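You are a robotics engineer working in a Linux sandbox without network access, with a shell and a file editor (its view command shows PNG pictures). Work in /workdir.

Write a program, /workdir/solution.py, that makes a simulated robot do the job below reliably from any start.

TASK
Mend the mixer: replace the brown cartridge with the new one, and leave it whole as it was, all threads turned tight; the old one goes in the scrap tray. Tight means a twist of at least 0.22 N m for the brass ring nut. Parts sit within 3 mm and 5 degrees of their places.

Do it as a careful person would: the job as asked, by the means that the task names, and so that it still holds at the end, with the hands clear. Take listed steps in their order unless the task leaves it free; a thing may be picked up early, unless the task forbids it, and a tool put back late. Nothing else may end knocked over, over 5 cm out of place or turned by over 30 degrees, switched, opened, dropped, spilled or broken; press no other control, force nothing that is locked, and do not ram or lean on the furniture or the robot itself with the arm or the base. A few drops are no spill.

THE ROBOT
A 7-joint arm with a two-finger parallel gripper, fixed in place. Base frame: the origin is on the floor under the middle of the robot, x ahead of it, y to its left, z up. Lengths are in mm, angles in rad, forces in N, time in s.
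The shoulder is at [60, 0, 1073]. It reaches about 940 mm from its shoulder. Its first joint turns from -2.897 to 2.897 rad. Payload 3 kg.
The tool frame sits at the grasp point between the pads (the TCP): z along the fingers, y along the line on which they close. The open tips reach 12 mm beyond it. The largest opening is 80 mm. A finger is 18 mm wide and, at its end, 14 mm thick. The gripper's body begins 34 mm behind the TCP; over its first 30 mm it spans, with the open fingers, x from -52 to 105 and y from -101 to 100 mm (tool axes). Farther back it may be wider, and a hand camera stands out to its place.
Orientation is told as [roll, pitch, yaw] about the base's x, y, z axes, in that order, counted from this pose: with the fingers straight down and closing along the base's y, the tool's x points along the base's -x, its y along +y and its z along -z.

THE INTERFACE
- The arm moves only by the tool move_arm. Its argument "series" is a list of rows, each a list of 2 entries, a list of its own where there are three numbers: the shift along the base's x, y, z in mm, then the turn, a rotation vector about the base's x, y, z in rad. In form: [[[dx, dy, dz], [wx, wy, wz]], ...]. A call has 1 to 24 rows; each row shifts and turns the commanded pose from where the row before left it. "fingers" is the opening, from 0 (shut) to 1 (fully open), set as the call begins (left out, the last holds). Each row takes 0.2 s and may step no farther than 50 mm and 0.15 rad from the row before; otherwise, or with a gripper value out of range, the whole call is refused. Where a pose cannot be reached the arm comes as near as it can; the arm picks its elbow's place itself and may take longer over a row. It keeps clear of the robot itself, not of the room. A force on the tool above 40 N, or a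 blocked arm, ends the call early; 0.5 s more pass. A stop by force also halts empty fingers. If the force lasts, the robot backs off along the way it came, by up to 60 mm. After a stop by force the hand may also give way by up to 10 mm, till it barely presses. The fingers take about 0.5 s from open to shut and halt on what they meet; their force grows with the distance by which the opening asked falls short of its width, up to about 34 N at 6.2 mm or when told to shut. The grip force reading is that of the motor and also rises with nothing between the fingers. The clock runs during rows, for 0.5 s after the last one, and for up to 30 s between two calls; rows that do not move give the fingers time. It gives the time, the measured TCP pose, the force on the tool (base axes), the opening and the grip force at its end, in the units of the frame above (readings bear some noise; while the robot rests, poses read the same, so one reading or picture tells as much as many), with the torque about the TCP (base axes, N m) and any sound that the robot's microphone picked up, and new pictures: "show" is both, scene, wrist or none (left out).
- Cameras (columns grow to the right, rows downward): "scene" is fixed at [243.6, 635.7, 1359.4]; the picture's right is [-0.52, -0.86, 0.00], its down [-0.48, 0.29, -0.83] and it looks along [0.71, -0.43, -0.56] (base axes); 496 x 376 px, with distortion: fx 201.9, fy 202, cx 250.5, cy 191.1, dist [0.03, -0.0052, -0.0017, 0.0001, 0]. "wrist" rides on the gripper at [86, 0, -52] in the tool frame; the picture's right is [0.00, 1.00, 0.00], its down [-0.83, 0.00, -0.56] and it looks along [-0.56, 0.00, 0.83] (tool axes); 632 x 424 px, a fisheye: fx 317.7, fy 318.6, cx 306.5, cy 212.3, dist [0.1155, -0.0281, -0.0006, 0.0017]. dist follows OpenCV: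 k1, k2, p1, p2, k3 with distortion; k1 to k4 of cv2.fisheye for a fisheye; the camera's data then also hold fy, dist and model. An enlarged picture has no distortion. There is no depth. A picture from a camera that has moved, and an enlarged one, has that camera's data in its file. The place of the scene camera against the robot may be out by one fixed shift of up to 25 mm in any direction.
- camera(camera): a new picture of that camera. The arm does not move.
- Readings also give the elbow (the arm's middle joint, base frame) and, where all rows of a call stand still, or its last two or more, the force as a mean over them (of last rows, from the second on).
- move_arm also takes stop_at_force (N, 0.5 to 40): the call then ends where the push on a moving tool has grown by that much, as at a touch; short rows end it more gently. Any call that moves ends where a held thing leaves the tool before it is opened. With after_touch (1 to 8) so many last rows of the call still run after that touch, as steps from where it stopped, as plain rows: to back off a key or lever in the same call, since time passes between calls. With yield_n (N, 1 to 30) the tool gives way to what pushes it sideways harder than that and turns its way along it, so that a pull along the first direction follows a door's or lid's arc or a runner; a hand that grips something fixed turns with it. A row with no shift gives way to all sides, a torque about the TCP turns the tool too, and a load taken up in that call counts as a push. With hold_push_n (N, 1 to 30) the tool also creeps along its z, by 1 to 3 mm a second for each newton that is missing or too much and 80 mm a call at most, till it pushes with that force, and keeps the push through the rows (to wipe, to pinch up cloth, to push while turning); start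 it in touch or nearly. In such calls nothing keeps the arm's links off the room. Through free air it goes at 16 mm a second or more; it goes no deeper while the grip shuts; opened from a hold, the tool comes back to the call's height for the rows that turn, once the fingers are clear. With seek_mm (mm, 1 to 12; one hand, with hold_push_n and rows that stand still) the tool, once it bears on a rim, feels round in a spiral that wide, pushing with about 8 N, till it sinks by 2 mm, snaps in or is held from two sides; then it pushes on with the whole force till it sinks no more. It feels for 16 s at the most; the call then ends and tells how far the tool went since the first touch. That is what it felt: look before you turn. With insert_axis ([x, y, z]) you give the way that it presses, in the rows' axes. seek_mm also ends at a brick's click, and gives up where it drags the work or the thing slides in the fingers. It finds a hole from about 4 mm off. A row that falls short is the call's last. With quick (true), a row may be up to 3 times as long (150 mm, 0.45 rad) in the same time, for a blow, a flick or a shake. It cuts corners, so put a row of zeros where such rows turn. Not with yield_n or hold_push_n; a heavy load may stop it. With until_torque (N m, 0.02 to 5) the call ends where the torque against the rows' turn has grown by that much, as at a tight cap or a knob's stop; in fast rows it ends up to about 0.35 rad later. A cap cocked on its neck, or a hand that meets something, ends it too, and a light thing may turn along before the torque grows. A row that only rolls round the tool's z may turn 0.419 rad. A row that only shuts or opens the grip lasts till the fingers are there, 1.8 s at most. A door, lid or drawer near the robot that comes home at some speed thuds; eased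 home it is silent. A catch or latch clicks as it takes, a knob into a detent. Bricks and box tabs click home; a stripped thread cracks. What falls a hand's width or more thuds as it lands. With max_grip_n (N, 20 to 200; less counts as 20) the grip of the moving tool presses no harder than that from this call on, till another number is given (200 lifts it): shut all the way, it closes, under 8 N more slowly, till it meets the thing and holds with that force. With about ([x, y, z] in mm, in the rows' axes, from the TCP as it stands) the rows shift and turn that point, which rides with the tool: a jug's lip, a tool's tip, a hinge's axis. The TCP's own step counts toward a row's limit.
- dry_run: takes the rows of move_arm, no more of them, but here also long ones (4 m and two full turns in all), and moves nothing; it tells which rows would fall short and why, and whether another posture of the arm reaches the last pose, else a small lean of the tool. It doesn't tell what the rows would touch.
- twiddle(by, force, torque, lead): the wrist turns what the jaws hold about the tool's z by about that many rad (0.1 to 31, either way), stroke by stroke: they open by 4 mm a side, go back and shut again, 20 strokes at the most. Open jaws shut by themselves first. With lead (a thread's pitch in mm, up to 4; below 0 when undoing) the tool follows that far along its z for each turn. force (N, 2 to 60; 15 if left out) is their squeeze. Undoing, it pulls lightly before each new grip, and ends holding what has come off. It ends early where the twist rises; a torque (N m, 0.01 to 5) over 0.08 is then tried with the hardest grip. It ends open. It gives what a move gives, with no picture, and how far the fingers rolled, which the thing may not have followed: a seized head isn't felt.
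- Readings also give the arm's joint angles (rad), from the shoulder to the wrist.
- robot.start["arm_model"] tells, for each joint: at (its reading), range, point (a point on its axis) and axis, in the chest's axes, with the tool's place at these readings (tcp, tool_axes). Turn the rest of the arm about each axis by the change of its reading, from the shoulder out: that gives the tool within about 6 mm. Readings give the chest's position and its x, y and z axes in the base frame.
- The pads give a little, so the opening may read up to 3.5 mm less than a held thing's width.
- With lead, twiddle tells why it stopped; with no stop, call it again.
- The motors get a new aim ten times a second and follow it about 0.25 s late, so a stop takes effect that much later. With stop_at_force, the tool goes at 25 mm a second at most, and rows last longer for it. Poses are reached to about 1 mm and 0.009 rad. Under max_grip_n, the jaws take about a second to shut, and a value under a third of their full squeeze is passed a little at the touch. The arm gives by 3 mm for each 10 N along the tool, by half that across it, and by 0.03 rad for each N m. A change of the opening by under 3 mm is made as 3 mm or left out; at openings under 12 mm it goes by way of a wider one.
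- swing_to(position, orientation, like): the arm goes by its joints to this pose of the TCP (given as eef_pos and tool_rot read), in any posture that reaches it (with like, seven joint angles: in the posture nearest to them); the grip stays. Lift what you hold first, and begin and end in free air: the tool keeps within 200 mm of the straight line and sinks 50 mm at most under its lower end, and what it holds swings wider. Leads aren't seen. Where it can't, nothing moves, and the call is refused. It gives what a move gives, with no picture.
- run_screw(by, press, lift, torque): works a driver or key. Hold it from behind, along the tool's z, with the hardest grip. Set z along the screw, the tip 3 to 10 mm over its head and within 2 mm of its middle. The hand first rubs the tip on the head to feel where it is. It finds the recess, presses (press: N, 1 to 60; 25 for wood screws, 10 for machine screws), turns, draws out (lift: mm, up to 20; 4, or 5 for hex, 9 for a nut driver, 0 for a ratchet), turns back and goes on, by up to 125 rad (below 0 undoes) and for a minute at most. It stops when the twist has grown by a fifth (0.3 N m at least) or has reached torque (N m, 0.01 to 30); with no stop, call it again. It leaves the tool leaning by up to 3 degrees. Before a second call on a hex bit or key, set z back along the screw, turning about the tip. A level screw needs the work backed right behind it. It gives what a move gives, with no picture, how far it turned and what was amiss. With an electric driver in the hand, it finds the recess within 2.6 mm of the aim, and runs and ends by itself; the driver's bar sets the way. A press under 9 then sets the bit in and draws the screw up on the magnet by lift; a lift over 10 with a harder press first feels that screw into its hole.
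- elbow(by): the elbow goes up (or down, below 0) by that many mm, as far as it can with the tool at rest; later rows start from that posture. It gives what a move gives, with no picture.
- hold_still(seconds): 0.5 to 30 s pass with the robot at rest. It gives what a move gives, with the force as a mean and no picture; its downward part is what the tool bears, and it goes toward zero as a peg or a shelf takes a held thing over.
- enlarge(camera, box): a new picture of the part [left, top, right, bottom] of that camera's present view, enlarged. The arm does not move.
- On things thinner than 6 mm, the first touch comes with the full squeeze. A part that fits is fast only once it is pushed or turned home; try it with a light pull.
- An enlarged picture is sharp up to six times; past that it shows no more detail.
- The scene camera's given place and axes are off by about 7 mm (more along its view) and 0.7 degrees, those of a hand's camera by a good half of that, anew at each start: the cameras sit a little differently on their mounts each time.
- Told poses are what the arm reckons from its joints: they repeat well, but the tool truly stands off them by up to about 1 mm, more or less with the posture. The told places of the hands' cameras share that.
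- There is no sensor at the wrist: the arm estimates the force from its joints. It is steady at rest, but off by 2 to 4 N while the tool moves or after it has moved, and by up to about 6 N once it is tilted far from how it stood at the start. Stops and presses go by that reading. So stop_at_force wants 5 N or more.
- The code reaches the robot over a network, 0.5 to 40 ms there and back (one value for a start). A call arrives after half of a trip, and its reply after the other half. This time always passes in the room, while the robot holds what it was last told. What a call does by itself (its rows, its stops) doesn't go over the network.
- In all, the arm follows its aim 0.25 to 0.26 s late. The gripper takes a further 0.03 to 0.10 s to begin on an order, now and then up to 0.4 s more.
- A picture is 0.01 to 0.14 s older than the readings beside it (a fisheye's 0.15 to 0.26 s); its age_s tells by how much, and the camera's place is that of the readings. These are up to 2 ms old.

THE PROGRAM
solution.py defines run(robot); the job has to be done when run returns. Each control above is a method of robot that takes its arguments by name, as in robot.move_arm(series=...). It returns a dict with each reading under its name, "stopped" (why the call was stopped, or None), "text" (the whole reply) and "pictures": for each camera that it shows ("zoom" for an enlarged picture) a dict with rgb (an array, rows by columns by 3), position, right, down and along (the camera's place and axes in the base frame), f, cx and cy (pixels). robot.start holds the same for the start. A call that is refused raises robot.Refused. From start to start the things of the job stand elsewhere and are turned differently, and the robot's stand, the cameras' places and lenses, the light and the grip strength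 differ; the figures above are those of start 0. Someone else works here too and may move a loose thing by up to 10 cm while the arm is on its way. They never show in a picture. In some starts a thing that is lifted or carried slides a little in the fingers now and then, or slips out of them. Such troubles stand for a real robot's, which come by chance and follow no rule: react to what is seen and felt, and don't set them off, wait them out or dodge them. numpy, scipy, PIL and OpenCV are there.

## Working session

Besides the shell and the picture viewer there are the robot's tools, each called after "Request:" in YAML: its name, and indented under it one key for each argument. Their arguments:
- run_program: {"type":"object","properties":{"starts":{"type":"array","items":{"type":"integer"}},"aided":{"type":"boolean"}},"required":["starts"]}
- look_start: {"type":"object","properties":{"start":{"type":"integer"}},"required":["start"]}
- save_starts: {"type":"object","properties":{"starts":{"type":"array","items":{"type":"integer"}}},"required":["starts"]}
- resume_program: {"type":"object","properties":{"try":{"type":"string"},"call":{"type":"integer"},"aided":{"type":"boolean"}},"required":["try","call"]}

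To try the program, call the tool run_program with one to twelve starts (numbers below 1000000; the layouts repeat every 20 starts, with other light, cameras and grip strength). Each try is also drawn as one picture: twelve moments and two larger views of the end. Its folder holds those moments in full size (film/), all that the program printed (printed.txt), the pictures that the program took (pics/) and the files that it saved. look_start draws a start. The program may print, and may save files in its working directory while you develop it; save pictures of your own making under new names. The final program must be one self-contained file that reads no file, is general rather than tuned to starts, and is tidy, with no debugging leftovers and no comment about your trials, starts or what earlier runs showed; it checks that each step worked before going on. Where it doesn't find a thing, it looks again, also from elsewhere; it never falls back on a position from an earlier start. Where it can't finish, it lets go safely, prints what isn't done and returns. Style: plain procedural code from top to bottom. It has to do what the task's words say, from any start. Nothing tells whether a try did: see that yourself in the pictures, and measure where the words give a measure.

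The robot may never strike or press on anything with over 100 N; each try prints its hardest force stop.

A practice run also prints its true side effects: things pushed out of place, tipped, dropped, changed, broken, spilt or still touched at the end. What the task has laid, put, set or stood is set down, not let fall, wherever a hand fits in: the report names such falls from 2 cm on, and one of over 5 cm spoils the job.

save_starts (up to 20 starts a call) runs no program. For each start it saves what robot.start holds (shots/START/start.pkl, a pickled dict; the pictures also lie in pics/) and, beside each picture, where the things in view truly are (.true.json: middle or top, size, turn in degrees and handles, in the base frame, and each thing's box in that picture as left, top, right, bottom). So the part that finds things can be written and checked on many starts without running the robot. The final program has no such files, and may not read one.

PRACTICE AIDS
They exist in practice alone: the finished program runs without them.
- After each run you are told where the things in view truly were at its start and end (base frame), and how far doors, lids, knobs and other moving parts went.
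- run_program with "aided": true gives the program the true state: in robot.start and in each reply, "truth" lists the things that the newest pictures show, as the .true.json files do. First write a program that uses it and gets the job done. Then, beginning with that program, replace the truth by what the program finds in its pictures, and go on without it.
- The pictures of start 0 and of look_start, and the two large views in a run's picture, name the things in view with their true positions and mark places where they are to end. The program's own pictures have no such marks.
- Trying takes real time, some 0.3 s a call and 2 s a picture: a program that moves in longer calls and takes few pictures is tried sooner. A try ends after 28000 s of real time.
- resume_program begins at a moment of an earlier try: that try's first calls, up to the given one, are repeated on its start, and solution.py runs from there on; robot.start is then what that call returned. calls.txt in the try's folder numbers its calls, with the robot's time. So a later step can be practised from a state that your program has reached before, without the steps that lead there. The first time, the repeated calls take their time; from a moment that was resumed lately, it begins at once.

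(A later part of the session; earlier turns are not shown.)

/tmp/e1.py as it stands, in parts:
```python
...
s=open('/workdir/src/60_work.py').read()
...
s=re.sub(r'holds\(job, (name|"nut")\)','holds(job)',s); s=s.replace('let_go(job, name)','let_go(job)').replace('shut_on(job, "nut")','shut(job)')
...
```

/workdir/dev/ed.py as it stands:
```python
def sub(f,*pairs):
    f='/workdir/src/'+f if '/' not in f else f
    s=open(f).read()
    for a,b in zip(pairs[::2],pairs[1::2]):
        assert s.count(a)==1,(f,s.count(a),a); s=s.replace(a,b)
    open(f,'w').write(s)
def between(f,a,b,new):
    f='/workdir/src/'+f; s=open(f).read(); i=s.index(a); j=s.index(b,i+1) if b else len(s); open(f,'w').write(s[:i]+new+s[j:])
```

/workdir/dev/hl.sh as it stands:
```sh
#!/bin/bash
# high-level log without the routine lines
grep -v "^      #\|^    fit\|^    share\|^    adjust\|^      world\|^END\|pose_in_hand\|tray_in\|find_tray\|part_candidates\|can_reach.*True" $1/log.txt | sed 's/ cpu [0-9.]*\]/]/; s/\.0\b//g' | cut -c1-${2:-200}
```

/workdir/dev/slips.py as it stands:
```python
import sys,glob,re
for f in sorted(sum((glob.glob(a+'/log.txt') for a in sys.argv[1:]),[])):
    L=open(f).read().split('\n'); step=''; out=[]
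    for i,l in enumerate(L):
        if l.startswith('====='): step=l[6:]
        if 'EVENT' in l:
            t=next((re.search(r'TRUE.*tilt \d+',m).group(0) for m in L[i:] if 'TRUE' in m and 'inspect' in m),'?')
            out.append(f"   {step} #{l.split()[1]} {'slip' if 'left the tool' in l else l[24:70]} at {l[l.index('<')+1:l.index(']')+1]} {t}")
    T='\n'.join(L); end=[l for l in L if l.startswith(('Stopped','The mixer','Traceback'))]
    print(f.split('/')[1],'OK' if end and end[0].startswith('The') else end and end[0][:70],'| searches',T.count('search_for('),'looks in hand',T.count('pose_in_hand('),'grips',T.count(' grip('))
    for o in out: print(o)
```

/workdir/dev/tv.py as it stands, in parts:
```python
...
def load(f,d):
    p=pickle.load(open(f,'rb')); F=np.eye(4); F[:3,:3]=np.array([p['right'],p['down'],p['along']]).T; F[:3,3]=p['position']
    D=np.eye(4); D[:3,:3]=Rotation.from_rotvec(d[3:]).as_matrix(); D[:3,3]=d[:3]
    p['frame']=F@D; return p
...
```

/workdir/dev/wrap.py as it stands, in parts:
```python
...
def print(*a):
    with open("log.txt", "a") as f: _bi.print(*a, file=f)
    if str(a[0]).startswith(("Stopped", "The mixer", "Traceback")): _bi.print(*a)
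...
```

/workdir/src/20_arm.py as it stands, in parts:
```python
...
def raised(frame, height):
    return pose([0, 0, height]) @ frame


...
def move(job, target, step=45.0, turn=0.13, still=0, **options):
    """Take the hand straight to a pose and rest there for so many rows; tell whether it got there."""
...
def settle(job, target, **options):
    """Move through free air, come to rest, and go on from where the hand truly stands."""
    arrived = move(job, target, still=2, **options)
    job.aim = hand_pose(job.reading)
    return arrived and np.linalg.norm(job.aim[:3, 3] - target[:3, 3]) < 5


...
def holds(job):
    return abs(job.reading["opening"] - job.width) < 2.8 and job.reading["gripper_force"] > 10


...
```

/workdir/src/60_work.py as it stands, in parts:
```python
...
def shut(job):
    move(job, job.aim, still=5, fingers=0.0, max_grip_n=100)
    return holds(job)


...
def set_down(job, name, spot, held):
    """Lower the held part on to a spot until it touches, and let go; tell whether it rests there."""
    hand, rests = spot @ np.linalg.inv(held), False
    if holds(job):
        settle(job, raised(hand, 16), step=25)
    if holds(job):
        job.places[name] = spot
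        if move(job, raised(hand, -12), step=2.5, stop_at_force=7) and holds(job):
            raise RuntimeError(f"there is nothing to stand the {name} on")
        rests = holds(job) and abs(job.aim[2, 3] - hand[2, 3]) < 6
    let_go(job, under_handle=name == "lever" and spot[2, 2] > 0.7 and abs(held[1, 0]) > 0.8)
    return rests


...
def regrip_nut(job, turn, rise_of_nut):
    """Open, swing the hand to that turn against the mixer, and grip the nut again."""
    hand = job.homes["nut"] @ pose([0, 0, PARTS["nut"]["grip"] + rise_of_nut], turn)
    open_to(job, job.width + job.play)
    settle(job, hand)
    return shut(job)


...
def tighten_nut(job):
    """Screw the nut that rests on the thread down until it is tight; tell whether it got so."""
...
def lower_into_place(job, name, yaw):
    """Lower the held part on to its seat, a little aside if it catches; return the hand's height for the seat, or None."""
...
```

```bash
cd /workdir && cat > dev/moved.py <<'EOF'
import sys,glob,pickle,os,numpy as np
for run in sorted(sum((glob.glob(a) for a in sys.argv[1:]),[])):
    last={}; out=[]
    L=open(run+'/log.txt').read().split('\n'); step=''; steps={}
    for l in L:
        if l.startswith('====='): step=l[6:]
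        if l.startswith('      #'): steps[int(l.split()[0][1:])]=step
    for f in sorted(glob.glob(run+'/p[0-9]*.pkl')):
        p=pickle.load(open(f,'rb')); i=p['id']; st=steps.get(max([k for k in steps if k<=i],default=0),'')
        for n,t in p['truth'].items():
            c=np.array(t['centre'])
            if n in last and np.linalg.norm(c-last[n][0])>12:
                key={'chrome lever':'lever','chrome dome':'dome','red limit ring':'ring','brass ring nut':'nut','brown cartridge':'old cartridge','cartridge':'new cartridge'}.get(n,n)
                seen=[s for k,s in steps.items() if last[n][1]<=k<=i]
                handled=any(s.endswith(key) for s in seen)
                if not handled or (c[2]<780 and abs(c[2]-last[n][0][2])<2 and i-last[n][1]<12): out.append(f"{key} {np.linalg.norm(c-last[n][0]):.0f}mm #{last[n][1]}-{i} ({last[n][2]}->{st})")
            last[n]=(c,i,st)
    if out: print(run[5:],*out,sep='\n    ')
EOF
python dev/moved.py 'runs/022*' 'runs/023*' 'runs/031*' | cut -c1-150
```

```text
022_start20
    nut 77mm #204-215 (put_on nut->put_on nut)
022_start24
    dome 188mm #285-295 (put_on dome->put_on dome)
023_start29
    dome 69mm #291-300 (put_on dome->put_on dome)
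023_start35
    new cartridge 82mm #146-155 (put_on new cartridge->put_on new cartridge)
023_start36
    dome 86mm #289-298 (put_on dome->put_on dome)
031_start55
    dome 40mm #302-312 (put_on dome->put_on dome)
031_start58
    nut 58mm #200-211 (put_on nut->put_on nut)
031_start61
    lever 35mm #568-579 (put_on lever->put_on lever)
```

Request:
run_program:
  starts: [61,67,68,69,70,71,72,73,74,75,76,77]
  aided: true

```text
start 61: the program ran to its end; ended at 717 s after 384 calls; force stops 0; side effects: none; picture: runs/035_start61/film.png
truly, at the start (base frame, mm): cartridge middle [436.0, 407.0, 774.0], turned -101.0 degrees; chrome dome middle [585.0, 443.0, 830.0], turned -45.0 degrees; chrome lever middle [565.0, 424.0, 864.0], turned -45.0 degrees; scrap tray top [609.0, 277.0, 744.0], turned -11.0 degrees
truly, at the end (base frame, mm): chrome dome middle [585.0, 443.0, 830.0], turned -45.0 degrees; chrome lever middle [565.0, 424.0, 864.0], turned -45.0 degrees; brown cartridge middle [611.0, 277.0, 778.0], turned -63.0 degrees; scrap tray top [609.0, 277.0, 744.0], turned -11.0 degrees; tap leaflet middle [661.0, 633.0, 873.0], turned -32.0 degrees; scrap tray middle [609.0, 277.0, 753.0], turned -11.0 degrees
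The mixer is mended and the old cartridge is in the scrap tray.

start 67: the program ran to its end; ended at 620 s after 348 calls; force stops 0; side effects: none; picture: runs/035_start67/film.png
truly, at the start (base frame, mm): cartridge middle [511.0, 275.0, 774.0], turned 14.0 degrees; chrome dome middle [655.0, 302.0, 830.0], turned -45.0 degrees; chrome lever middle [636.0, 282.0, 864.0], turned -45.0 degrees; scrap tray top [684.0, 165.0, 744.0], turned -80.0 degrees
truly, at the end (base frame, mm): chrome dome middle [655.0, 302.0, 830.0], turned -45.0 degrees; chrome lever middle [636.0, 282.0, 864.0], turned -45.0 degrees; brown cartridge middle [685.0, 166.0, 778.0], turned -75.0 degrees; scrap tray top [684.0, 165.0, 744.0], turned -80.0 degrees; scrap tray middle [684.0, 165.0, 753.0], turned -80.0 degrees; tap leaflet middle [875.0, 482.0, 873.0], turned -32.0 degrees
The mixer is mended and the old cartridge is in the scrap tray.

start 68: the program ran to its end; ended at 637 s after 334 calls; force stops 0; side effects: none; picture: runs/035_start68/film.png
truly, at the start (base frame, mm): cartridge middle [522.0, 395.0, 774.0], turned 125.0 degrees; chrome dome middle [655.0, 373.0, 830.0], turned -45.0 degrees; chrome lever middle [636.0, 353.0, 864.0], turned -45.0 degrees; scrap tray top [749.0, 248.0, 744.0], turned -58.0 degrees; scrap tray middle [749.0, 248.0, 753.0], turned -58.0 degrees
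truly, at the end (base frame, mm): chrome dome middle [655.0, 373.0, 830.0], turned -46.0 degrees; chrome lever middle [636.0, 353.0, 864.0], turned -45.0 degrees; brown cartridge middle [750.0, 247.0, 778.0], turned -70.0 degrees; scrap tray top [749.0, 248.0, 744.0], turned -58.0 degrees; scrap tray middle [749.0, 248.0, 753.0], turned -58.0 degrees; tap leaflet middle [881.0, 551.0, 873.0], turned -36.0 degrees
The mixer is mended and the old cartridge is in the scrap tray.

start 69: the program ran to its end; ended at 619 s after 323 calls; force stops 0; side effects: none; picture: runs/035_start69/film.png
truly, at the start (base frame, mm): cartridge middle [498.0, 403.0, 774.0], turned -18.0 degrees; chrome dome middle [691.0, 267.0, 830.0], turned -45.0 degrees; chrome lever middle [671.0, 247.0, 864.0], turned -45.0 degrees; scrap tray top [793.0, 9.0, 744.0], turned -41.0 degrees
truly, at the end (base frame, mm): chrome dome middle [691.0, 267.0, 830.0], turned -45.0 degrees; chrome lever middle [671.0, 247.0, 864.0], turned -45.0 degrees; brown cartridge middle [791.0, 7.0, 778.0], turned -90.0 degrees; scrap tray top [793.0, 9.0, 744.0], turned -41.0 degrees; scrap tray middle [793.0, 9.0, 753.0], turned -41.0 degrees; tap leaflet middle [1009.0, 420.0, 873.0], turned -38.0 degrees
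The mixer is mended and the old cartridge is in the scrap tray.

start 70: the program ran to its end; ended at 620 s after 327 calls; force stops 1, the hardest at 40 N; side effects: none; picture: runs/035_start70/film.png
truly, at the start (base frame, mm): cartridge middle [472.0, 125.0, 774.0], turned -96.0 degrees; chrome dome middle [627.0, -150.0, 830.0], turned -90.0 degrees; chrome lever middle [599.0, -150.0, 864.0], turned -90.0 degrees; scrap tray top [611.0, -376.0, 744.0], turned -85.0 degrees
truly, at the end (base frame, mm): chrome dome middle [627.0, -150.0, 830.0], turned -85.0 degrees; chrome lever middle [599.0, -150.0, 864.0], turned -90.0 degrees; brown cartridge middle [607.0, -377.0, 778.0], turned -125.0 degrees; scrap tray top [611.0, -376.0, 744.0], turned -85.0 degrees; tap leaflet middle [873.0, -243.0, 873.0], turned -83.0 degrees; scrap tray middle [611.0, -376.0, 753.0], turned -85.0 degrees
The mixer is mended and the old cartridge is in the scrap tray.

start 71: the program ran to its end; ended at 654 s after 375 calls; force stops 0; side effects: none; picture: runs/035_start71/film.png
truly, at the start (base frame, mm): cartridge middle [291.0, 324.0, 774.0], turned -35.0 degrees; chrome dome middle [479.0, 337.0, 830.0], turned -45.0 degrees; chrome lever middle [459.0, 318.0, 864.0], turned -45.0 degrees; scrap tray top [558.0, 179.0, 744.0], turned -51.0 degrees
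truly, at the end (base frame, mm): chrome dome middle [479.0, 337.0, 830.0], turned -45.0 degrees; chrome lever middle [459.0, 318.0, 864.0], turned -45.0 degrees; brown cartridge middle [559.0, 179.0, 778.0], turned -70.0 degrees; scrap tray top [558.0, 179.0, 744.0], turned -51.0 degrees; tap leaflet middle [574.0, 568.0, 873.0], turned -24.0 degrees; scrap tray middle [558.0, 179.0, 753.0], turned -51.0 degrees
The mixer is mended and the old cartridge is in the scrap tray.

start 72: the program ran to its end; ended at 660 s after 372 calls; force stops 0; side effects: none; picture: runs/035_start72/film.png
truly, at the start (base frame, mm): cartridge middle [633.0, -64.0, 774.0], turned -168.0 degrees; chrome dome middle [677.0, -300.0, 830.0], turned -90.0 degrees; chrome lever middle [649.0, -300.0, 864.0], turned -90.0 degrees; scrap tray top [729.0, -514.0, 744.0], turned -110.0 degrees
truly, at the end (base frame, mm): chrome dome middle [677.0, -300.0, 830.0], turned -90.0 degrees; chrome lever middle [649.0, -300.0, 864.0], turned -90.0 degrees; brown cartridge middle [708.0, -497.0, 778.0], turned -127.0 degrees; scrap tray top [729.0, -514.0, 744.0], turned -110.0 degrees; scrap tray middle [729.0, -514.0, 753.0], turned -110.0 degrees; tap leaflet middle [963.0, -349.0, 873.0], turned -85.0 degrees
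The mixer is mended and the old cartridge is in the scrap tray.

start 73: the program ran to its end; ended at 636 s after 346 calls; force stops 0; side effects: none; picture: runs/035_start73/film.png
truly, at the start (base frame, mm): cartridge middle [428.0, 503.0, 774.0], turned -136.0 degrees; chrome dome middle [549.0, 267.0, 830.0], turned -45.0 degrees; chrome lever middle [530.0, 247.0, 864.0], turned -45.0 degrees; scrap tray top [638.0, 95.0, 744.0], turned -74.0 degrees; scrap tray middle [638.0, 95.0, 753.0], turned -74.0 degrees
truly, at the end (base frame, mm): chrome dome middle [549.0, 267.0, 830.0], turned -44.0 degrees; chrome lever middle [530.0, 247.0, 864.0], turned -45.0 degrees; brown cartridge middle [639.0, 96.0, 778.0], turned -81.0 degrees; scrap tray top [638.0, 95.0, 744.0], turned -74.0 degrees; scrap tray middle [638.0, 95.0, 753.0], turned -74.0 degrees; tap leaflet middle [812.0, 357.0, 873.0], turned -55.0 degrees
The mixer is mended and the old cartridge is in the scrap tray.

start 74: the program ran to its end; ended at 631 s after 356 calls; force stops 1, the hardest at 56 N; side effects: none; picture: runs/035_start74/film.png
truly, at the start (base frame, mm): cartridge middle [469.0, 107.0, 774.0], turned 127.0 degrees; chrome dome middle [514.0, 231.0, 830.0], turned -45.0 degrees; chrome lever middle [494.0, 212.0, 864.0], turned -45.0 degrees; scrap tray top [649.0, 124.0, 744.0], turned -43.0 degrees
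truly, at the end (base frame, mm): chrome dome middle [514.0, 231.0, 830.0], turned -45.0 degrees; chrome lever middle [494.0, 212.0, 864.0], turned -45.0 degrees; brown cartridge middle [650.0, 123.0, 778.0], turned -78.0 degrees; scrap tray top [649.0, 124.0, 744.0], turned -43.0 degrees; scrap tray middle [649.0, 124.0, 753.0], turned -43.0 degrees; tap leaflet middle [691.0, 418.0, 873.0], turned -26.0 degrees
The mixer is mended and the old cartridge is in the scrap tray.

start 75: the program ran to its end; ended at 637 s after 344 calls; force stops 0; side effects: none; picture: runs/035_start75/film.png
truly, at the start (base frame, mm): cartridge middle [348.0, 468.0, 774.0], turned 98.0 degrees; chrome dome middle [300.0, 577.0, 830.0], turned 0.0 degrees; chrome lever middle [300.0, 549.0, 864.0], turned 0.0 degrees; scrap tray top [476.0, 584.0, 744.0], turned -9.0 degrees; scrap tray middle [476.0, 584.0, 753.0], turned -9.0 degrees
truly, at the end (base frame, mm): chrome dome middle [300.0, 577.0, 830.0], turned 0.0 degrees; chrome lever middle [300.0, 549.0, 864.0], turned 0.0 degrees; brown cartridge middle [478.0, 585.0, 778.0], turned -36.0 degrees; scrap tray top [476.0, 584.0, 744.0], turned -9.0 degrees; scrap tray middle [476.0, 584.0, 753.0], turned -9.0 degrees; tap leaflet middle [317.0, 909.0, 873.0], turned 7.0 degrees
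The mixer is mended and the old cartridge is in the scrap tray.

start 76: the program ran to its end; ended at 674 s after 360 calls; force stops 0; side effects: none; picture: runs/035_start76/film.png
truly, at the start (base frame, mm): cartridge middle [564.0, 455.0, 774.0], turned 92.0 degrees; chrome dome middle [691.0, 337.0, 830.0], turned -45.0 degrees; chrome lever middle [671.0, 318.0, 864.0], turned -45.0 degrees; scrap tray top [801.0, 202.0, 744.0], turned -35.0 degrees
truly, at the end (base frame, mm): chrome dome middle [691.0, 337.0, 830.0], turned 21.0 degrees; chrome lever middle [671.0, 318.0, 864.0], turned -45.0 degrees; brown cartridge middle [799.0, 199.0, 778.0], turned -75.0 degrees; scrap tray top [801.0, 202.0, 744.0], turned -35.0 degrees; scrap tray middle [801.0, 202.0, 753.0], turned -35.0 degrees; tap leaflet middle [908.0, 453.0, 873.0], turned -31.0 degrees
The mixer is mended and the old cartridge is in the scrap tray.

start 77: the program ran to its end; ended at 679 s after 368 calls; force stops 0; side effects: none; picture: runs/035_start77/film.png
truly, at the start (base frame, mm): cartridge middle [578.0, 429.0, 774.0], turned -22.0 degrees; chrome dome middle [655.0, 302.0, 830.0], turned -45.0 degrees; chrome lever middle [636.0, 282.0, 864.0], turned -45.0 degrees; scrap tray top [804.0, 159.0, 744.0], turned -58.0 degrees
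truly, at the end (base frame, mm): chrome dome middle [655.0, 302.0, 830.0], turned -44.0 degrees; chrome lever middle [636.0, 282.0, 864.0], turned -45.0 degrees; brown cartridge middle [804.0, 159.0, 778.0], turned -78.0 degrees; scrap tray top [804.0, 159.0, 744.0], turned -58.0 degrees; tap leaflet middle [889.0, 350.0, 873.0], turned -49.0 degrees; scrap tray middle [804.0, 159.0, 753.0], turned -58.0 degrees
The mixer is mended and the old cartridge is in the scrap tray.
```

```bash
cd /workdir; python dev/slips.py 'runs/035*' | cut -c1-190; for s in 70 74; do n=$(grep -n "EVENT.*force on" runs/035_start$s/log.txt | head -1 | cut -d: -f1); sed -n "$((n-5)),$((n+4))p" runs/035_start$s/log.txt | cut -c1-230; echo; done
```

```text
035_start61 OK | searches 0 looks in hand 10 grips 12
   put_on lever #333 slip at [-32.8, 207.9, 142.0] TRUE [-33.3, 188.1, -23.3] yaw -10 tilt 24
035_start67 OK | searches 0 looks in hand 11 grips 10
035_start68 OK | searches 0 looks in hand 12 grips 10
035_start69 OK | searches 0 looks in hand 10 grips 10
035_start70 OK | searches 1 looks in hand 10 grips 10
   take_off dome #50 w 8: the force on the tool passed its limit at at [80.3, 191.8, 43.3] TRUE [81.0, 197.3, 0.2] yaw 5 tilt 0
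035_start71 OK | searches 0 looks in hand 10 grips 10
035_start72 OK | searches 0 looks in hand 10 grips 10
035_start73 OK | searches 0 looks in hand 11 grips 10
035_start74 OK | searches 0 looks in hand 10 grips 10
   put_on nut #265 ow 1: the force on the tool passed its limit a at [0.4, -0.4, 94.5] TRUE [0.8, 0.5, 76.1] yaw -54 tilt 0
   put_on nut #267 slip at [0.3, -0.4, 94.2] TRUE [0.8, 0.5, 76.1] yaw -54 tilt 0
035_start75 OK | searches 0 looks in hand 10 grips 10
035_start76 OK | searches 1 looks in hand 10 grips 12
   take_off nut #111 slip at [-1.2, -1.8, 126.4] TRUE [0.8, -0.7, 80.6] yaw 24 tilt 0
035_start77 OK | searches 1 looks in hand 10 grips 11
  choose_spot(dome) -> <[80.0, 192.0, 0.0] [0.0, 0.0, 0.0]> [#47 cpu 0.0]
      #48 t72.2 d[80.8, 191.7, 0.0] w-0.00  <[80.5, 192.2, 165.1] [0.2, -0.2, 0.3]> F [0.2, -1.9, -0.6] Tz -0.1 o 51.3 37.6  
    fit p049 dome <[80.7, 192.2, 143.3] [0.2, -0.0, 0.3]> match 0.80
  pose_in_hand(dome, 0.00) -> <[0.1, -0.1, -21.9] [-0.1, 0.2, -0.0]> TRUE [80.0, 192.3, 143.2] yaw 0 tilt 0 [#49 cpu 0.4]
      world <[80.7, 192.2, 143.3] [0.2, -0.0, 0.3]>
  EVENT 50 stopped in row 8: the force on the tool passed its limit at 40 N (the  <[80.3, 191.8, 43.3] [-0.0, -0.3, -0.3]>
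      #50 t75.3 d[-0.6, -0.1, -127.3] w-0.01  <[80.3, 191.8, 43.3] [-0.0, -0.3, -0.3]> F [1.6, -0.5, -1.6] Tz -0.06 o 0.0 26.3 STOP stopped in row 8: the force on the tool passed its limit at 40 N (the readings are from af 
      #51 t76.6 d[0, 0, 0] w0.00 {'fingers': 0.92} <[81.0, 191.1, 43.1] [-0.0, -0.3, -0.3]> F [1.7, -0.7, -1.4] Tz -0.08 o 73.7 0.0  
      #52 t78.6 d[0.0, 0.0, 121.7] w0.00  <[80.8, 192.0, 164.8] [-0.0, -0.3, -0.3]> F [2.2, -1.4, -1.2] Tz 0.01 o 73.7 0.0  
  set_down(dome, <[80.0, 192.0, 0.0] [0.0, 0.0, 0.0]>, <[0.1, -0.1, -21.9] [-0.1, 0.2, -0.0]>) -> False [#52 cpu 0.0]

      #260 t489.3 d[-1.4, -1.3, -0.3] w-1.18 {'until_torque': 0.25} <[0.2, -0.0, 94.0] [-0.2, -0.1, 1.6]> F [0.5, 3.8, 0.3] Tz 0.16 o 46.8 39.6  
      #261 t494.6 d[-1.4, -1.3, -0.3] w-1.18 {'until_torque': 0.25} <[0.4, 0.2, 93.6] [-0.1, -0.3, -65.8]> F [8.0, 11.2, -0.7] Tz 0.01 o 46.8 39.9  
      #262 t495.3 d[-0.1, -0.1, -0.0] w-0.05 {'until_torque': 0.25} <[0.4, 0.3, 93.6] [-0.1, -0.3, -68.8]> F [8.0, 11.0, -0.2] Tz 0.1 o 46.8 39.8  
      #263 t496.8 d[0, 0, 0] w0.00 {'fingers': 0.87} <[0.4, 0.3, 93.6] [-0.1, -0.3, -68.8]> F [0.5, -0.2, -0.4] Tz 0.07 o 68.6 0.0  
      #264 t501.6 d[0.9, 1.9, 1.2] w2.40  <[-2.8, 0.6, 94.8] [0.0, 0.2, 68.6]> F [0.0, 0.4, -0.4] Tz 0.06 o 68.6 0.0  
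  EVENT 265 stopped in row 1: the force on the tool passed its limit at 56 N (the  <[0.4, -0.4, 94.5] [-0.0, 0.3, 68.6]>
      #265 t502.3 d[0, 0, 0] w0.00 {'fingers': 0.0, 'max_grip_n': 100} <[0.4, -0.4, 94.5] [-0.0, 0.3, 68.6]> F [0.4, 0.8, -0.7] Tz 0.14 o 46.8 40.2 STOP stopped in row 1: the force on the tool passed its limit at 56 N (the reading
      #266 t503.1 d[0.0, 0.0, -1.5] w0.00  <[0.3, -0.4, 94.2] [-0.5, 0.4, 68.5]> F [-2.3, -0.3, 1.5] Tz 0.2 o 47.2 39.0  
  EVENT 267 stopped in row 2: the held thing left the tool; the commanded pose is  <[0.3, -0.4, 94.2] [-0.5, 0.4, 65.1]>
      #267 t503.6 d[-0.4, -0.2, -0.3] w-1.20 {'until_torque': 0.25} <[0.3, -0.4, 94.2] [-0.5, 0.4, 65.1]> F [-0.8, 1.0, -0.3] Tz 0.09 o 46.8 39.2 STOP stopped in row 2: the held thing left the tool; the commanded pose is now the m
```

```bash
cd /workdir && grep -E "^      #2(3[0-9]|4[0-9]|5[0-9]|6[0-9]|7[0-9]) " runs/035_start74/log.txt | sed "s/{'until_torque': 0.25}/UT/; s/{'fingers': 0.0, 'max_grip_n': 100}/shut/; s/{'fingers': 0.87}/open/; s/STOP stopped in //" | cut -c7-150; python - <<'EOF'
import glob,re,numpy as np
E=[]
for f in glob.glob('/workdir/runs/03[15]*/log.txt'):
    L=[l for l in open(f) if l.startswith('      #')]
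    for a,b in zip(L,L[1:]):
        if re.search(r' w-?2\.[34]\d ',a) and 'max_grip' in b:
            p=[eval(re.search(r'<(\[.*?\])',x).group(1)) for x in (a,b)]
            E.append((np.hypot(p[0][0]-p[1][0],p[0][1]-p[1][1]),np.linalg.norm(eval(re.search(r'F (\[.*?\])',b).group(1))),np.hypot(*p[0][:2])))
E=np.array(E); print(len(E),np.percentile(E,[50,90,99,100],axis=0).round(1))
EOF
```

```text
#230 t410.4 d[0.0, -0.0, -0.0] w-0.03  <[0.4, -0.0, 95.1] [0.1, -0.1, -29.5]> F [0.3, 0.6, -0.9] Tz 0.15 o 47.2 40.0  
#231 t411.3 d[0.0, -0.0, -0.0] w-0.03  <[0.4, -0.0, 95.1] [0.1, -0.1, -31.1]> F [-0.7, 0.7, -0.6] Tz 0.15 o 47.2 39.7  
#232 t412.2 d[0.0, -0.0, -0.0] w-0.03  <[0.4, -0.0, 95.1] [0.1, -0.2, -32.9]> F [-0.5, 1.3, -1.0] Tz 0.13 o 47.2 40.0  
#233 t413.1 d[0.0, -0.0, -0.0] w-0.03  <[0.4, -0.0, 95.1] [0.1, -0.2, -34.7]> F [-0.3, 0.5, -0.5] Tz 0.2 o 47.2 39.7  
#234 t414.0 d[0.0, -0.0, -0.0] w-0.03  <[0.4, -0.0, 95.1] [0.1, -0.2, -36.2]> F [0.2, 0.7, -1.6] Tz 0.14 o 47.2 40.0  
#235 t414.9 d[0.0, -0.0, -0.0] w-0.03  <[0.4, -0.0, 95.1] [0.1, -0.2, -38.0]> F [-0.4, 0.4, -1.7] Tz -0.1 o 47.2 40.2  
#236 t415.9 d[0.0, -0.0, -0.0] w-0.03  <[0.4, -0.0, 95.1] [0.1, -0.2, -39.7]> F [0.3, 0.9, -1.1] Tz 0.18 o 47.2 39.4  
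#237 t417.6 d[0.1, -0.2, -0.1] w-0.51 UT <[0.5, 0.1, 95.0] [0.1, -0.2, -68.6]> F [-0.2, 1.6, -0.4] Tz -0.05 o 47.2 39.6  
#238 t418.7 d[0, 0, 0] w0.00 open <[0.5, 0.1, 95.0] [0.1, -0.2, -68.6]> F [-0.4, 2.1, -0.6] Tz -0.04 o 69.4 0.0  
#239 t423.4 d[-0.4, -0.0, -0.4] w2.40  <[0.5, 0.3, 94.7] [0.0, -0.3, 68.7]> F [0.0, 0.7, -0.8] Tz 0.06 o 69.4 0.0  
#240 t425.1 d[0, 0, 0] w0.00 shut <[0.8, 0.1, 95.5] [0.0, -0.3, 68.7]> F [-1.2, 0.7, 0.1] Tz 0.01 o 47.2 40.2  
#241 t425.8 d[0.0, 0.0, -1.5] w0.00  <[0.8, 0.1, 95.5] [0.0, -0.3, 68.7]> F [-2.6, 0.0, 5.0] Tz 0.0 o 47.2 39.8  
#242 t435.1 d[0.2, -1.1, -0.6] w-2.40 UT <[0.9, -0.3, 95.2] [-0.1, -0.4, -68.6]> F [-2.7, -0.3, 2.9] Tz 0.15 o 47.2 40.1  
#243 t436.6 d[0, 0, 0] w0.00 open <[0.8, -0.4, 95.1] [-0.1, -0.3, -68.6]> F [-0.9, 0.5, -1.9] Tz 0.14 o 69.0 0.0  
#244 t441.3 d[-0.3, 0.5, 1.3] w2.40  <[0.7, 0.3, 95.4] [0.2, 0.2, 68.8]> F [0.0, 0.6, -2.1] Tz 0.04 o 69.0 0.1  
#245 t443.0 d[0, 0, 0] w0.00 shut <[0.8, 0.2, 95.4] [0.1, 0.2, 68.8]> F [1.4, 0.5, -2.5] Tz 0.03 o 46.8 40.0  
#246 t443.8 d[0.0, 0.0, -1.5] w0.00  <[0.8, 0.2, 95.4] [0.2, 0.2, 68.8]> F [-1.4, -1.0, 0.4] Tz 0.08 o 46.8 39.8  
#247 t449.9 d[-0.1, -1.4, -0.6] w-2.30 UT <[0.9, -0.4, 95.0] [0.0, 0.0, -63.1]> F [-0.5, 7.9, 0.7] Tz 0.08 o 46.8 39.9  
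#248 t450.6 d[-0.0, -0.1, -0.0] w-0.10 UT <[0.9, -0.4, 95.0] [0.1, 0.0, -68.4]> F [1.8, 7.6, 0.2] Tz 0.13 o 46.8 40.0  
#249 t452.1 d[0, 0, 0] w0.00 open <[0.9, -0.4, 95.0] [0.1, 0.0, -68.5]> F [0.5, 1.7, -0.4] Tz 0.14 o 68.6 0.0  
#250 t456.8 d[-0.2, 0.7, 0.2] w2.40  <[-1.3, -1.6, 94.2] [0.0, 0.0, 68.8]> F [-0.3, -0.4, -1.6] Tz 0.21 o 68.6 0.0  
#251 t458.5 d[0, 0, 0] w0.00 shut <[-0.4, -1.7, 93.9] [-0.1, 0.0, 68.8]> F [2.4, 2.0, -0.3] Tz 0.2 o 46.8 40.1  
#252 t459.2 d[0.0, 0.0, -1.5] w0.00  <[-0.4, -1.7, 93.9] [-0.1, 0.0, 68.8]> F [2.3, 1.4, 1.6] Tz 0.16 o 46.8 40.4  
#253 t464.5 d[-0.9, 1.7, -0.3] w-1.18 UT <[-1.4, -0.1, 94.0] [-0.2, -0.0, 1.5]> F [-5.4, -3.1, 3.1] Tz 0.07 o 46.8 39.7  
#254 t473.4 d[-0.9, 1.7, -0.3] w-1.18 UT <[-0.1, 1.6, 93.6] [-0.4, 0.2, -66.1]> F [-5.6, -4.3, 4.3] Tz -0.03 o 46.8 40.3  
#255 t474.1 d[-0.0, 0.1, -0.0] w-0.05 UT <[0.0, 1.6, 93.6] [-0.3, 0.1, -68.7]> F [-5.9, -5.1, 3.8] Tz 0.08 o 46.8 40.3  
#256 t475.7 d[0, 0, 0] w0.00 open <[-0.1, 1.6, 93.5] [-0.4, 0.1, -68.6]> F [0.6, -0.8, -0.9] Tz 0.16 o 68.6 0.0  
#257 t480.4 d[1.6, -1.4, 1.4] w2.40  <[1.9, -0.8, 94.4] [0.0, 0.0, 68.9]> F [0.1, 0.7, -1.1] Tz 0.1 o 68.6 0.0  
#258 t482.1 d[0, 0, 0] w0.00 shut <[0.4, -0.4, 94.2] [-0.2, 0.1, 68.8]> F [-6.5, -3.4, 3.3] Tz 0.14 o 46.8 39.7  
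#259 t482.8 d[0.0, 0.0, -1.5] w0.00  <[0.4, -0.4, 94.2] [-0.1, 0.1, 68.8]> F [-6.7, -3.1, 3.6] Tz 0.08 o 46.8 40.0  
#260 t489.3 d[-1.4, -1.3, -0.3] w-1.18 UT <[0.2, -0.0, 94.0] [-0.2, -0.1, 1.6]> F [0.5, 3.8, 0.3] Tz 0.16 o 46.8 39.6  
#261 t494.6 d[-1.4, -1.3, -0.3] w-1.18 UT <[0.4, 0.2, 93.6] [-0.1, -0.3, -65.8]> F [8.0, 11.2, -0.7] Tz 0.01 o 46.8 39.9  
#262 t495.3 d[-0.1, -0.1, -0.0] w-0.05 UT <[0.4, 0.3, 93.6] [-0.1, -0.3, -68.8]> F [8.0, 11.0, -0.2] Tz 0.1 o 46.8 39.8  
#263 t496.8 d[0, 0, 0] w0.00 open <[0.4, 0.3, 93.6] [-0.1, -0.3, -68.8]> F [0.5, -0.2, -0.4] Tz 0.07 o 68.6 0.0  
#264 t501.6 d[0.9, 1.9, 1.2] w2.40  <[-2.8, 0.6, 94.8] [0.0, 0.2, 68.6]> F [0.0, 0.4, -0.4] Tz 0.06 o 68.6 0.0  
#265 t502.3 d[0, 0, 0] w0.00 shut <[0.4, -0.4, 94.5] [-0.0, 0.3, 68.6]> F [0.4, 0.8, -0.7] Tz 0.14 o 46.8 40.2 row 1: the force on the tool pass
#266 t503.1 d[0.0, 0.0, -1.5] w0.00  <[0.3, -0.4, 94.2] [-0.5, 0.4, 68.5]> F [-2.3, -0.3, 1.5] Tz 0.2 o 47.2 39.0  
#267 t503.6 d[-0.4, -0.2, -0.3] w-1.20 UT <[0.3, -0.4, 94.2] [-0.5, 0.4, 65.1]> F [-0.8, 1.0, -0.3] Tz 0.09 o 46.8 39.2 row 2: the held thing le
#268 t504.6 d[-0.0, -0.0, -0.0] w-0.03  <[0.3, -0.4, 94.2] [-0.5, 0.4, 63.5]> F [0.6, 0.4, -2.2] Tz 0.12 o 46.8 39.2  
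#269 t505.5 d[-0.0, -0.0, -0.0] w-0.03  <[0.2, -0.4, 94.2] [-0.4, 0.4, 61.7]> F [-0.5, -0.9, 1.8] Tz 0.11 o 46.8 39.4  
#270 t506.4 d[-0.0, -0.0, -0.0] w-0.03  <[0.2, -0.4, 94.3] [-0.3, 0.4, 60.0]> F [-0.9, -0.8, 0.5] Tz 0.05 o 46.8 38.7  
#271 t507.3 d[-0.0, -0.0, -0.0] w-0.03  <[0.2, -0.4, 94.3] [-0.3, 0.4, 58.4]> F [0.0, 0.6, 1.2] Tz 0.1 o 46.8 38.9  
#272 t508.2 d[-0.0, -0.0, -0.0] w-0.03  <[0.2, -0.4, 94.3] [-0.3, 0.4, 56.6]> F [0.4, 1.1, -0.1] Tz 0.16 o 46.8 39.0  
#273 t509.1 d[-0.0, -0.0, -0.0] w-0.03  <[0.2, -0.4, 94.3] [-0.3, 0.4, 54.9]> F [-2.7, -1.2, 2.5] Tz 0.11 o 46.8 38.6  
#274 t510.0 d[-0.0, -0.0, -0.0] w-0.03  <[0.2, -0.4, 94.3] [-0.3, 0.4, 53.1]> F [0.9, 0.9, -0.7] Tz 0.1 o 46.8 39.3  
#275 t510.9 d[-0.0, -0.0, -0.0] w-0.03  <[0.2, -0.4, 94.3] [-0.3, 0.4, 51.6]> F [-1.1, 0.3, -1.0] Tz 0.2 o 46.8 39.4  
#276 t514.0 d[-0.5, -0.1, -0.3] w-1.20 UT <[0.2, -0.1, 94.2] [-0.3, 0.3, 18.2]> F [-0.4, -0.3, -2.3] Tz -0.26 o 46.8 39.6 row 13: the torque gre
#277 t514.9 d[0.0, -0.0, -0.0] w-0.03  <[0.2, -0.1, 94.2] [-0.3, 0.3, 17.7]> F [0.0, -0.3, -2.0] Tz 0.24 o 46.8 39.1  
#278 t515.8 d[0.0, -0.0, -0.0] w-0.03  <[0.2, -0.1, 94.2] [-0.3, 0.4, 16.2]> F [-0.8, -0.4, -1.2] Tz 0.46 o 46.8 39.2  
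#279 t516.7 d[0.0, -0.0, -0.0] w-0.03  <[0.3, -0.0, 94.2] [-0.3, 0.4, 14.5]> F [0.0, 0.8, -0.7] Tz 0.41 o 46.8 38.9  
353 [[ 0.5  2.9  0.8]
 [ 1.5  5.8  2. ]
 [ 2.4  8.   2.8]
 [ 3.4 10.   3.3]]
```

```bash
cd /workdir && python - <<'EOF'
exec(open('dev/ed.py').read())
sub('60_work.py','''    settle(job, hand)
    return shut(job)
''','''    settle(job, raised(hand, 2))
    settle(job, hand)
    return shut(job)
''')
EOF
for s in 77 76 70; do dev/hl.sh runs/035_start$s 170 | grep -B7 -A1 "search_for" | grep -v choose_; echo; done
```

```text
  inspect(lever, <[-64, 144, 0] [0, 0, 0]>, False) -> <[-63.3, 144.5, 0] [0, 0, 0.1]> TRUE [-62.8, 145.1, -1.1] yaw 0 tilt 0 [#329]
  locate(lever) -> <[-63.3, 144.5, 0] [0, 0, 0.1]> TRUE [-62.8, 145.1, -1.1] yaw 0 tilt 0 [#329]
  grip(lever, <[-63.3, 144.5, 20] [0, 0, 0.1]>, 40.50) -> False [#333]
  pick_up(lever) -> None [#335]
  inspect(lever, <[-63.3, 144.5, 0] [0, 0, 0.1]>, False) -> None TRUE [26.8, 140.6, -1.1] yaw -8 tilt 0 [#338]
  inspect(lever, <[14.5, 141.8, 0] [0, 0, 0]>, True) -> <[26.7, 139.7, 0] [0, 0, -8]> TRUE [26.8, 140.6, -1.1] yaw -8 tilt 0 [#342]
  search_for(lever) -> <[26.7, 139.7, 0] [0, 0, -8]> [#342]
  locate(lever) -> <[26.7, 139.7, 0] [0, 0, -8]> TRUE [26.8, 140.6, -1.1] yaw -8 tilt 0 [#342]

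  inspect(dome, <[-96, 144, 0] [0, 0, 0]>, False) -> <[-95.6, 144.3, 0] [0, 0, 0]> TRUE [-95.1, 143.8, 0.6] yaw -0 tilt 0 [#295]
  locate(dome) -> <[-95.6, 144.3, 0] [0, 0, 0]> TRUE [-95.1, 143.8, 0.6] yaw -0 tilt 0 [#295]
  grip(dome, <[-95.6, 144.3, 19] [0, 0, 0]>, 51.30) -> False [#299]
  pick_up(dome) -> None [#301]
  inspect(dome, <[-95.6, 144.3, 0] [0, 0, 0]>, False) -> None TRUE [1.1, 123.8, 0.6] yaw -1 tilt 0 [#304]
  inspect(dome, <[-0.6, 123.4, -0] [0, 0, 0]>, True) -> <[0.8, 124.7, 0] [0, 0, 0]> TRUE [1.1, 123.8, 0.6] yaw -1 tilt 0 [#308]
  search_for(dome) -> <[0.8, 124.7, 0] [0, 0, 0]> [#308]
  locate(dome) -> <[0.8, 124.7, 0] [0, 0, 0]> TRUE [1.1, 123.8, 0.6] yaw -1 tilt 0 [#308]

  pick_up(dome) -> 0.00 [#47]
  EVENT 50 stopped in row 8: the force on the tool passed its limit at 40 N (the  <[80.3, 191.8, 43.3] [-0, -0.3, -0.3]>
  set_down(dome, <[80, 192, 0] [0, 0, 0]>, <[0.1, -0.1, -21.9] [-0.1, 0.2, -0]>) -> False [#52]
  park(dome, 0.00) -> False [#52]
  inspect(dome, <[-0, 0, 74] [0, 0, 0]>, False) -> None TRUE [81, 197.3, 0.2] yaw 5 tilt 0 [#55]
  inspect(dome, <[73, 192.7, 0] [0, 0, 0]>, True) -> <[82, 197.7, 0] [0, 0, 0]> TRUE [81, 197.3, 0.2] yaw 5 tilt 0 [#59]
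  search_for(dome) -> <[82, 197.7, 0] [0, 0, 0]> [#59]
  locate(dome) -> <[82, 197.7, 0] [0, 0, 0]> TRUE [81, 197.3, 0.2] yaw 5 tilt 0 [#59]
```

```bash
cd /workdir && python - <<'EOF'
exec(open('dev/ed.py').read())
sub('60_work.py','''    if holds(job):
        settle(job, raised(hand, 16), step=25)
''','''    if holds(job) and move(job, raised(hand, 70), step=25):
        settle(job, raised(hand, 16), step=5, stop_at_force=15)
''')
EOF
grep -E "^      #(10[5-9]|11[0-9]) " runs/035_start76/log.txt | cut -c7-190; awk 'length>120{print FILENAME":"FNR": "length}' src/*.py
```

```text
#105 t210.1 d[0, 0, 0] w0.00 {'fingers': 0.87} <[0.4, 0.5, 96.3] [0.1, -0.2, 68.8]> F [0.6, -1.6, 1.6] Tz -0.01 o 69.5 0.1  
#106 t214.8 d[-0.0, -0.7, -2.5] w-2.40  <[1.5, 2.3, 97.2] [-0.3, 0.2, -69.0]> F [-1.4, -0.7, 2.2] Tz 0.04 o 69.5 0.0  
#107 t216.5 d[0, 0, 0] w0.00 {'fingers': 0.0, 'max_grip_n': 100} <[0.3, 0.9, 97.1] [-0.5, 0.3, -69.1]> F [-5.2, -3.3, 3.4] Tz 0.04 o 47.2 29.1  
#108 t217.4 d[0.0, 0.0, 3.5] w0.00  <[0.3, 0.9, 97.1] [-0.5, 0.3, -69.1]> F [-2.7, -2.5, -4.5] Tz 0.04 o 47.2 29.3  
#109 t222.8 d[-0.8, -5.0, 0.6] w2.40  <[-0.7, -1.5, 102.5] [-0.5, 0.1, 68.9]> F [2.6, 2.8, 0.3] Tz -0.04 o 47.2 28.9  
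#110 t224.3 d[0.0, 0.0, 10.0] w0.00 {'stop_at_force': 10} <[-1.8, -1.5, 110.8] [-0.3, 0.0, 68.8]> F [-0.7, -0.9, 0.8] Tz -0.03 o 47.2 28.8  
#111 t225.7 d[-0.2, 0.0, 28.0] w-0.00  <[-1.2, -1.8, 126.4] [-0.5, -0.0, 68.8]> F [0.1, -1.3, 1.8] Tz 0.0 o 12.0 28.6 STOP stopped in row 6: the held thing left the tool; the commanded
#112 t227.0 d[0, 0, 0] w0.00 {'fingers': 0.87} <[-1.2, -1.8, 126.4] [-0.5, 0.1, 68.8]> F [0.3, -1.6, 1.2] Tz -0.03 o 69.0 0.1  
#113 t227.9 d[0.0, 0.0, 38.6] w0.00  <[-1.6, -1.7, 165.1] [-0.5, -0.0, 68.8]> F [0.8, 0.6, 0.0] Tz -0.01 o 69.0 0.0  
#114 t229.1 d[0, 0, 0] w0.00 {'fingers': 1.0} <[-1.6, -1.7, 165.0] [-0.5, -0.0, 68.8]> F [0.8, 0.8, 0.1] Tz -0.03 o 80.0 0.1  
#115 t232.0 d[-0.4, 2.1, 0.0] w-1.20 {'fingers': 1.0} <[0.3, -0.8, 165.2] [0.1, 0.0, -0.0]> F [-0.1, -0.5, 0.1] Tz -0.01 o 80.0 0.0  
#117 t235.8 d[-0.7, 0.3, -0.2] w-1.20 {'fingers': 0.87} <[-0.6, 0.4, 165.0] [0.0, -0.2, -69.0]> F [0.6, -0.6, 1.0] Tz 0.0 o 69.0 0.1  
#118 t237.1 d[0.8, 0.1, -27.0] w0.00  <[-0.4, -0.1, 138.0] [-0.1, 0.2, -68.5]> F [1.3, -1.1, 1.3] Tz 0.02 o 69.0 0.0  
#119 t239.6 d[0.2, 0.3, -40.0] w-0.01 {'stop_at_force': 12} <[0.2, -0.4, 98.7] [0.0, -0.1, -68.9]> F [0.5, -0.1, 0.6] Tz 0.02 o 69.0 0.1  
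src/25_camera.py:49: 121
src/40_survey.py:41: 123
src/40_survey.py:64: 124
src/50_locate.py:29: 129
src/50_locate.py:31: 127
src/50_locate.py:52: 122
src/50_locate.py:122: 123
src/50_locate.py:341: 121
src/50_locate.py:373: 124
src/60_work.py:183: 123
```

```bash
cd /workdir; cat > dev/tq.py <<'EOF'
import glob,re,sys,numpy as np
for f in sorted(sum((glob.glob(a+'/log.txt') for a in sys.argv[1:]),[])):
    L=open(f).read().split('\n'); k=[i for i,l in enumerate(L) if l.startswith('  tighten_nut(')]
    if not k: continue
    k=k[-1]; s=max(i for i in range(k) if L[i].startswith('  lower_into_place(nut'))
    C=[l for l in L[s:k] if l.startswith('      #')]
    tz=lambda l: float(re.search(r'Tz (\S+)',l).group(1)); yaw=lambda l: float(re.search(r', (\S+)\]>',l).group(1))
    free=[tz(l) for l in C[:-6] if re.search(r' w-0\.03',l) or 'until' in l]
    tot=sum(max(yaw(a)-yaw(b),0) for a,b in zip(C,C[1:]))
    print(f.split('/')[1][4:],len(C),f'turns {tot/360:.2f} free {np.median(free):.2f} max {max(free):.2f} grip',re.search(r' o \S+ (\S+)',C[-1]).group(1),'|',*[f'{yaw(l):.0f}:{tz(l)}' for l in C[-5:]])
EOF
python dev/tq.py 'runs/03[15]*'
```

```text
start55 83 turns 3.08 free -0.03 max 0.48 grip 33.1 | -3:0.33 -4:0.28 -6:0.22 -16:0.2 -17:0.79
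start56 59 turns 3.02 free 0.09 max 0.27 grip 40.4 | 68:0.2 68:0.18 14:0.07 14:0.49 12:0.54
start57 58 turns 2.99 free 0.15 max 0.26 grip 38.3 | 69:0.12 69:0.08 24:-0.18 22:0.49 21:0.69
start58 79 turns 3.02 free -0.15 max 0.06 grip 33.5 | 4:-0.12 3:-0.28 1:0.16 -0:0.34 -2:0.57
start59 94 turns 3.01 free 0.03 max 0.31 grip 35.8 | 23:-0.14 22:0.37 21:0.5 19:0.28 18:0.53
start60 100 turns 3.01 free 0.09 max 0.29 grip 36.0 | 28:0.29 27:0.46 25:0.45 23:-0.4 23:0.58
start61 124 turns 3.01 free 0.19 max 0.43 grip 42.7 | 69:0.28 69:0.31 69:0.25 3:-0.1 3:0.68
start62 64 turns 3.02 free 0.09 max 0.20 grip 38.0 | 21:0.12 19:0.35 18:0.43 16:0.43 15:0.69
start63 51 turns 3.00 free 0.14 max 0.31 grip 45.0 | 69:0.13 69:0.15 24:0.0 23:0.46 22:0.56
start64 83 turns 3.05 free 0.09 max 0.33 grip 29.5 | 17:0.43 16:0.43 13:-0.35 13:0.43 11:0.79
start65 66 turns 3.01 free 0.11 max 0.33 grip 29.0 | 69:0.11 69:0.12 17:-0.12 16:0.33 14:0.58
start66 75 turns 2.99 free 0.21 max 0.34 grip 33.6 | 35:0.21 34:0.18 26:0.09 24:0.11 23:0.52
start61 83 turns 3.00 free 0.18 max 0.46 grip 43.9 | 69:0.11 69:0.16 32:-0.05 31:0.4 29:0.56
start67 70 turns 3.04 free -0.11 max 0.09 grip 29.0 | 14:0.38 13:0.25 11:0.44 10:0.48 8:0.65
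start68 51 turns 3.01 free 0.01 max 0.17 grip 28.2 | 24:-0.28 23:0.17 22:0.35 20:0.44 18:0.58
start69 52 turns 3.00 free 0.04 max 0.14 grip 31.0 | 28:0.12 26:0.3 25:0.4 23:0.22 22:0.54
start70 55 turns 3.03 free -0.04 max 0.18 grip 37.8 | 18:0.34 16:0.15 14:0.34 13:0.49 11:0.54
start71 109 turns 3.00 free 0.04 max 0.34 grip 40.7 | 23:-0.15 20:-0.19 20:0.27 18:0.3 16:0.61
start72 88 turns 3.00 free 0.03 max 0.26 grip 43.0 | 25:0.2 24:0.29 22:-0.03 21:0.2 20:0.55
start73 75 turns 3.01 free 0.11 max 0.21 grip 36.5 | 69:-0.03 16:-0.14 14:0.27 13:0.4 11:0.53
start74 87 turns 3.02 free 0.12 max 0.31 grip 38.6 | 18:-0.26 18:0.24 16:0.46 14:0.41 13:0.59
start75 69 turns 3.13 free 0.01 max 0.21 grip 37.2 | 6:0.27 5:0.39 4:0.45 -28:-0.09 -28:0.63
start76 64 turns 3.01 free 0.04 max 0.12 grip 29.0 | 25:0.28 24:0.36 22:0.48 21:0.48 19:0.66
start77 86 turns 3.01 free -0.01 max 0.17 grip 41.5 | 26:0.02 24:0.31 23:0.35 21:0.43 19:0.54
```

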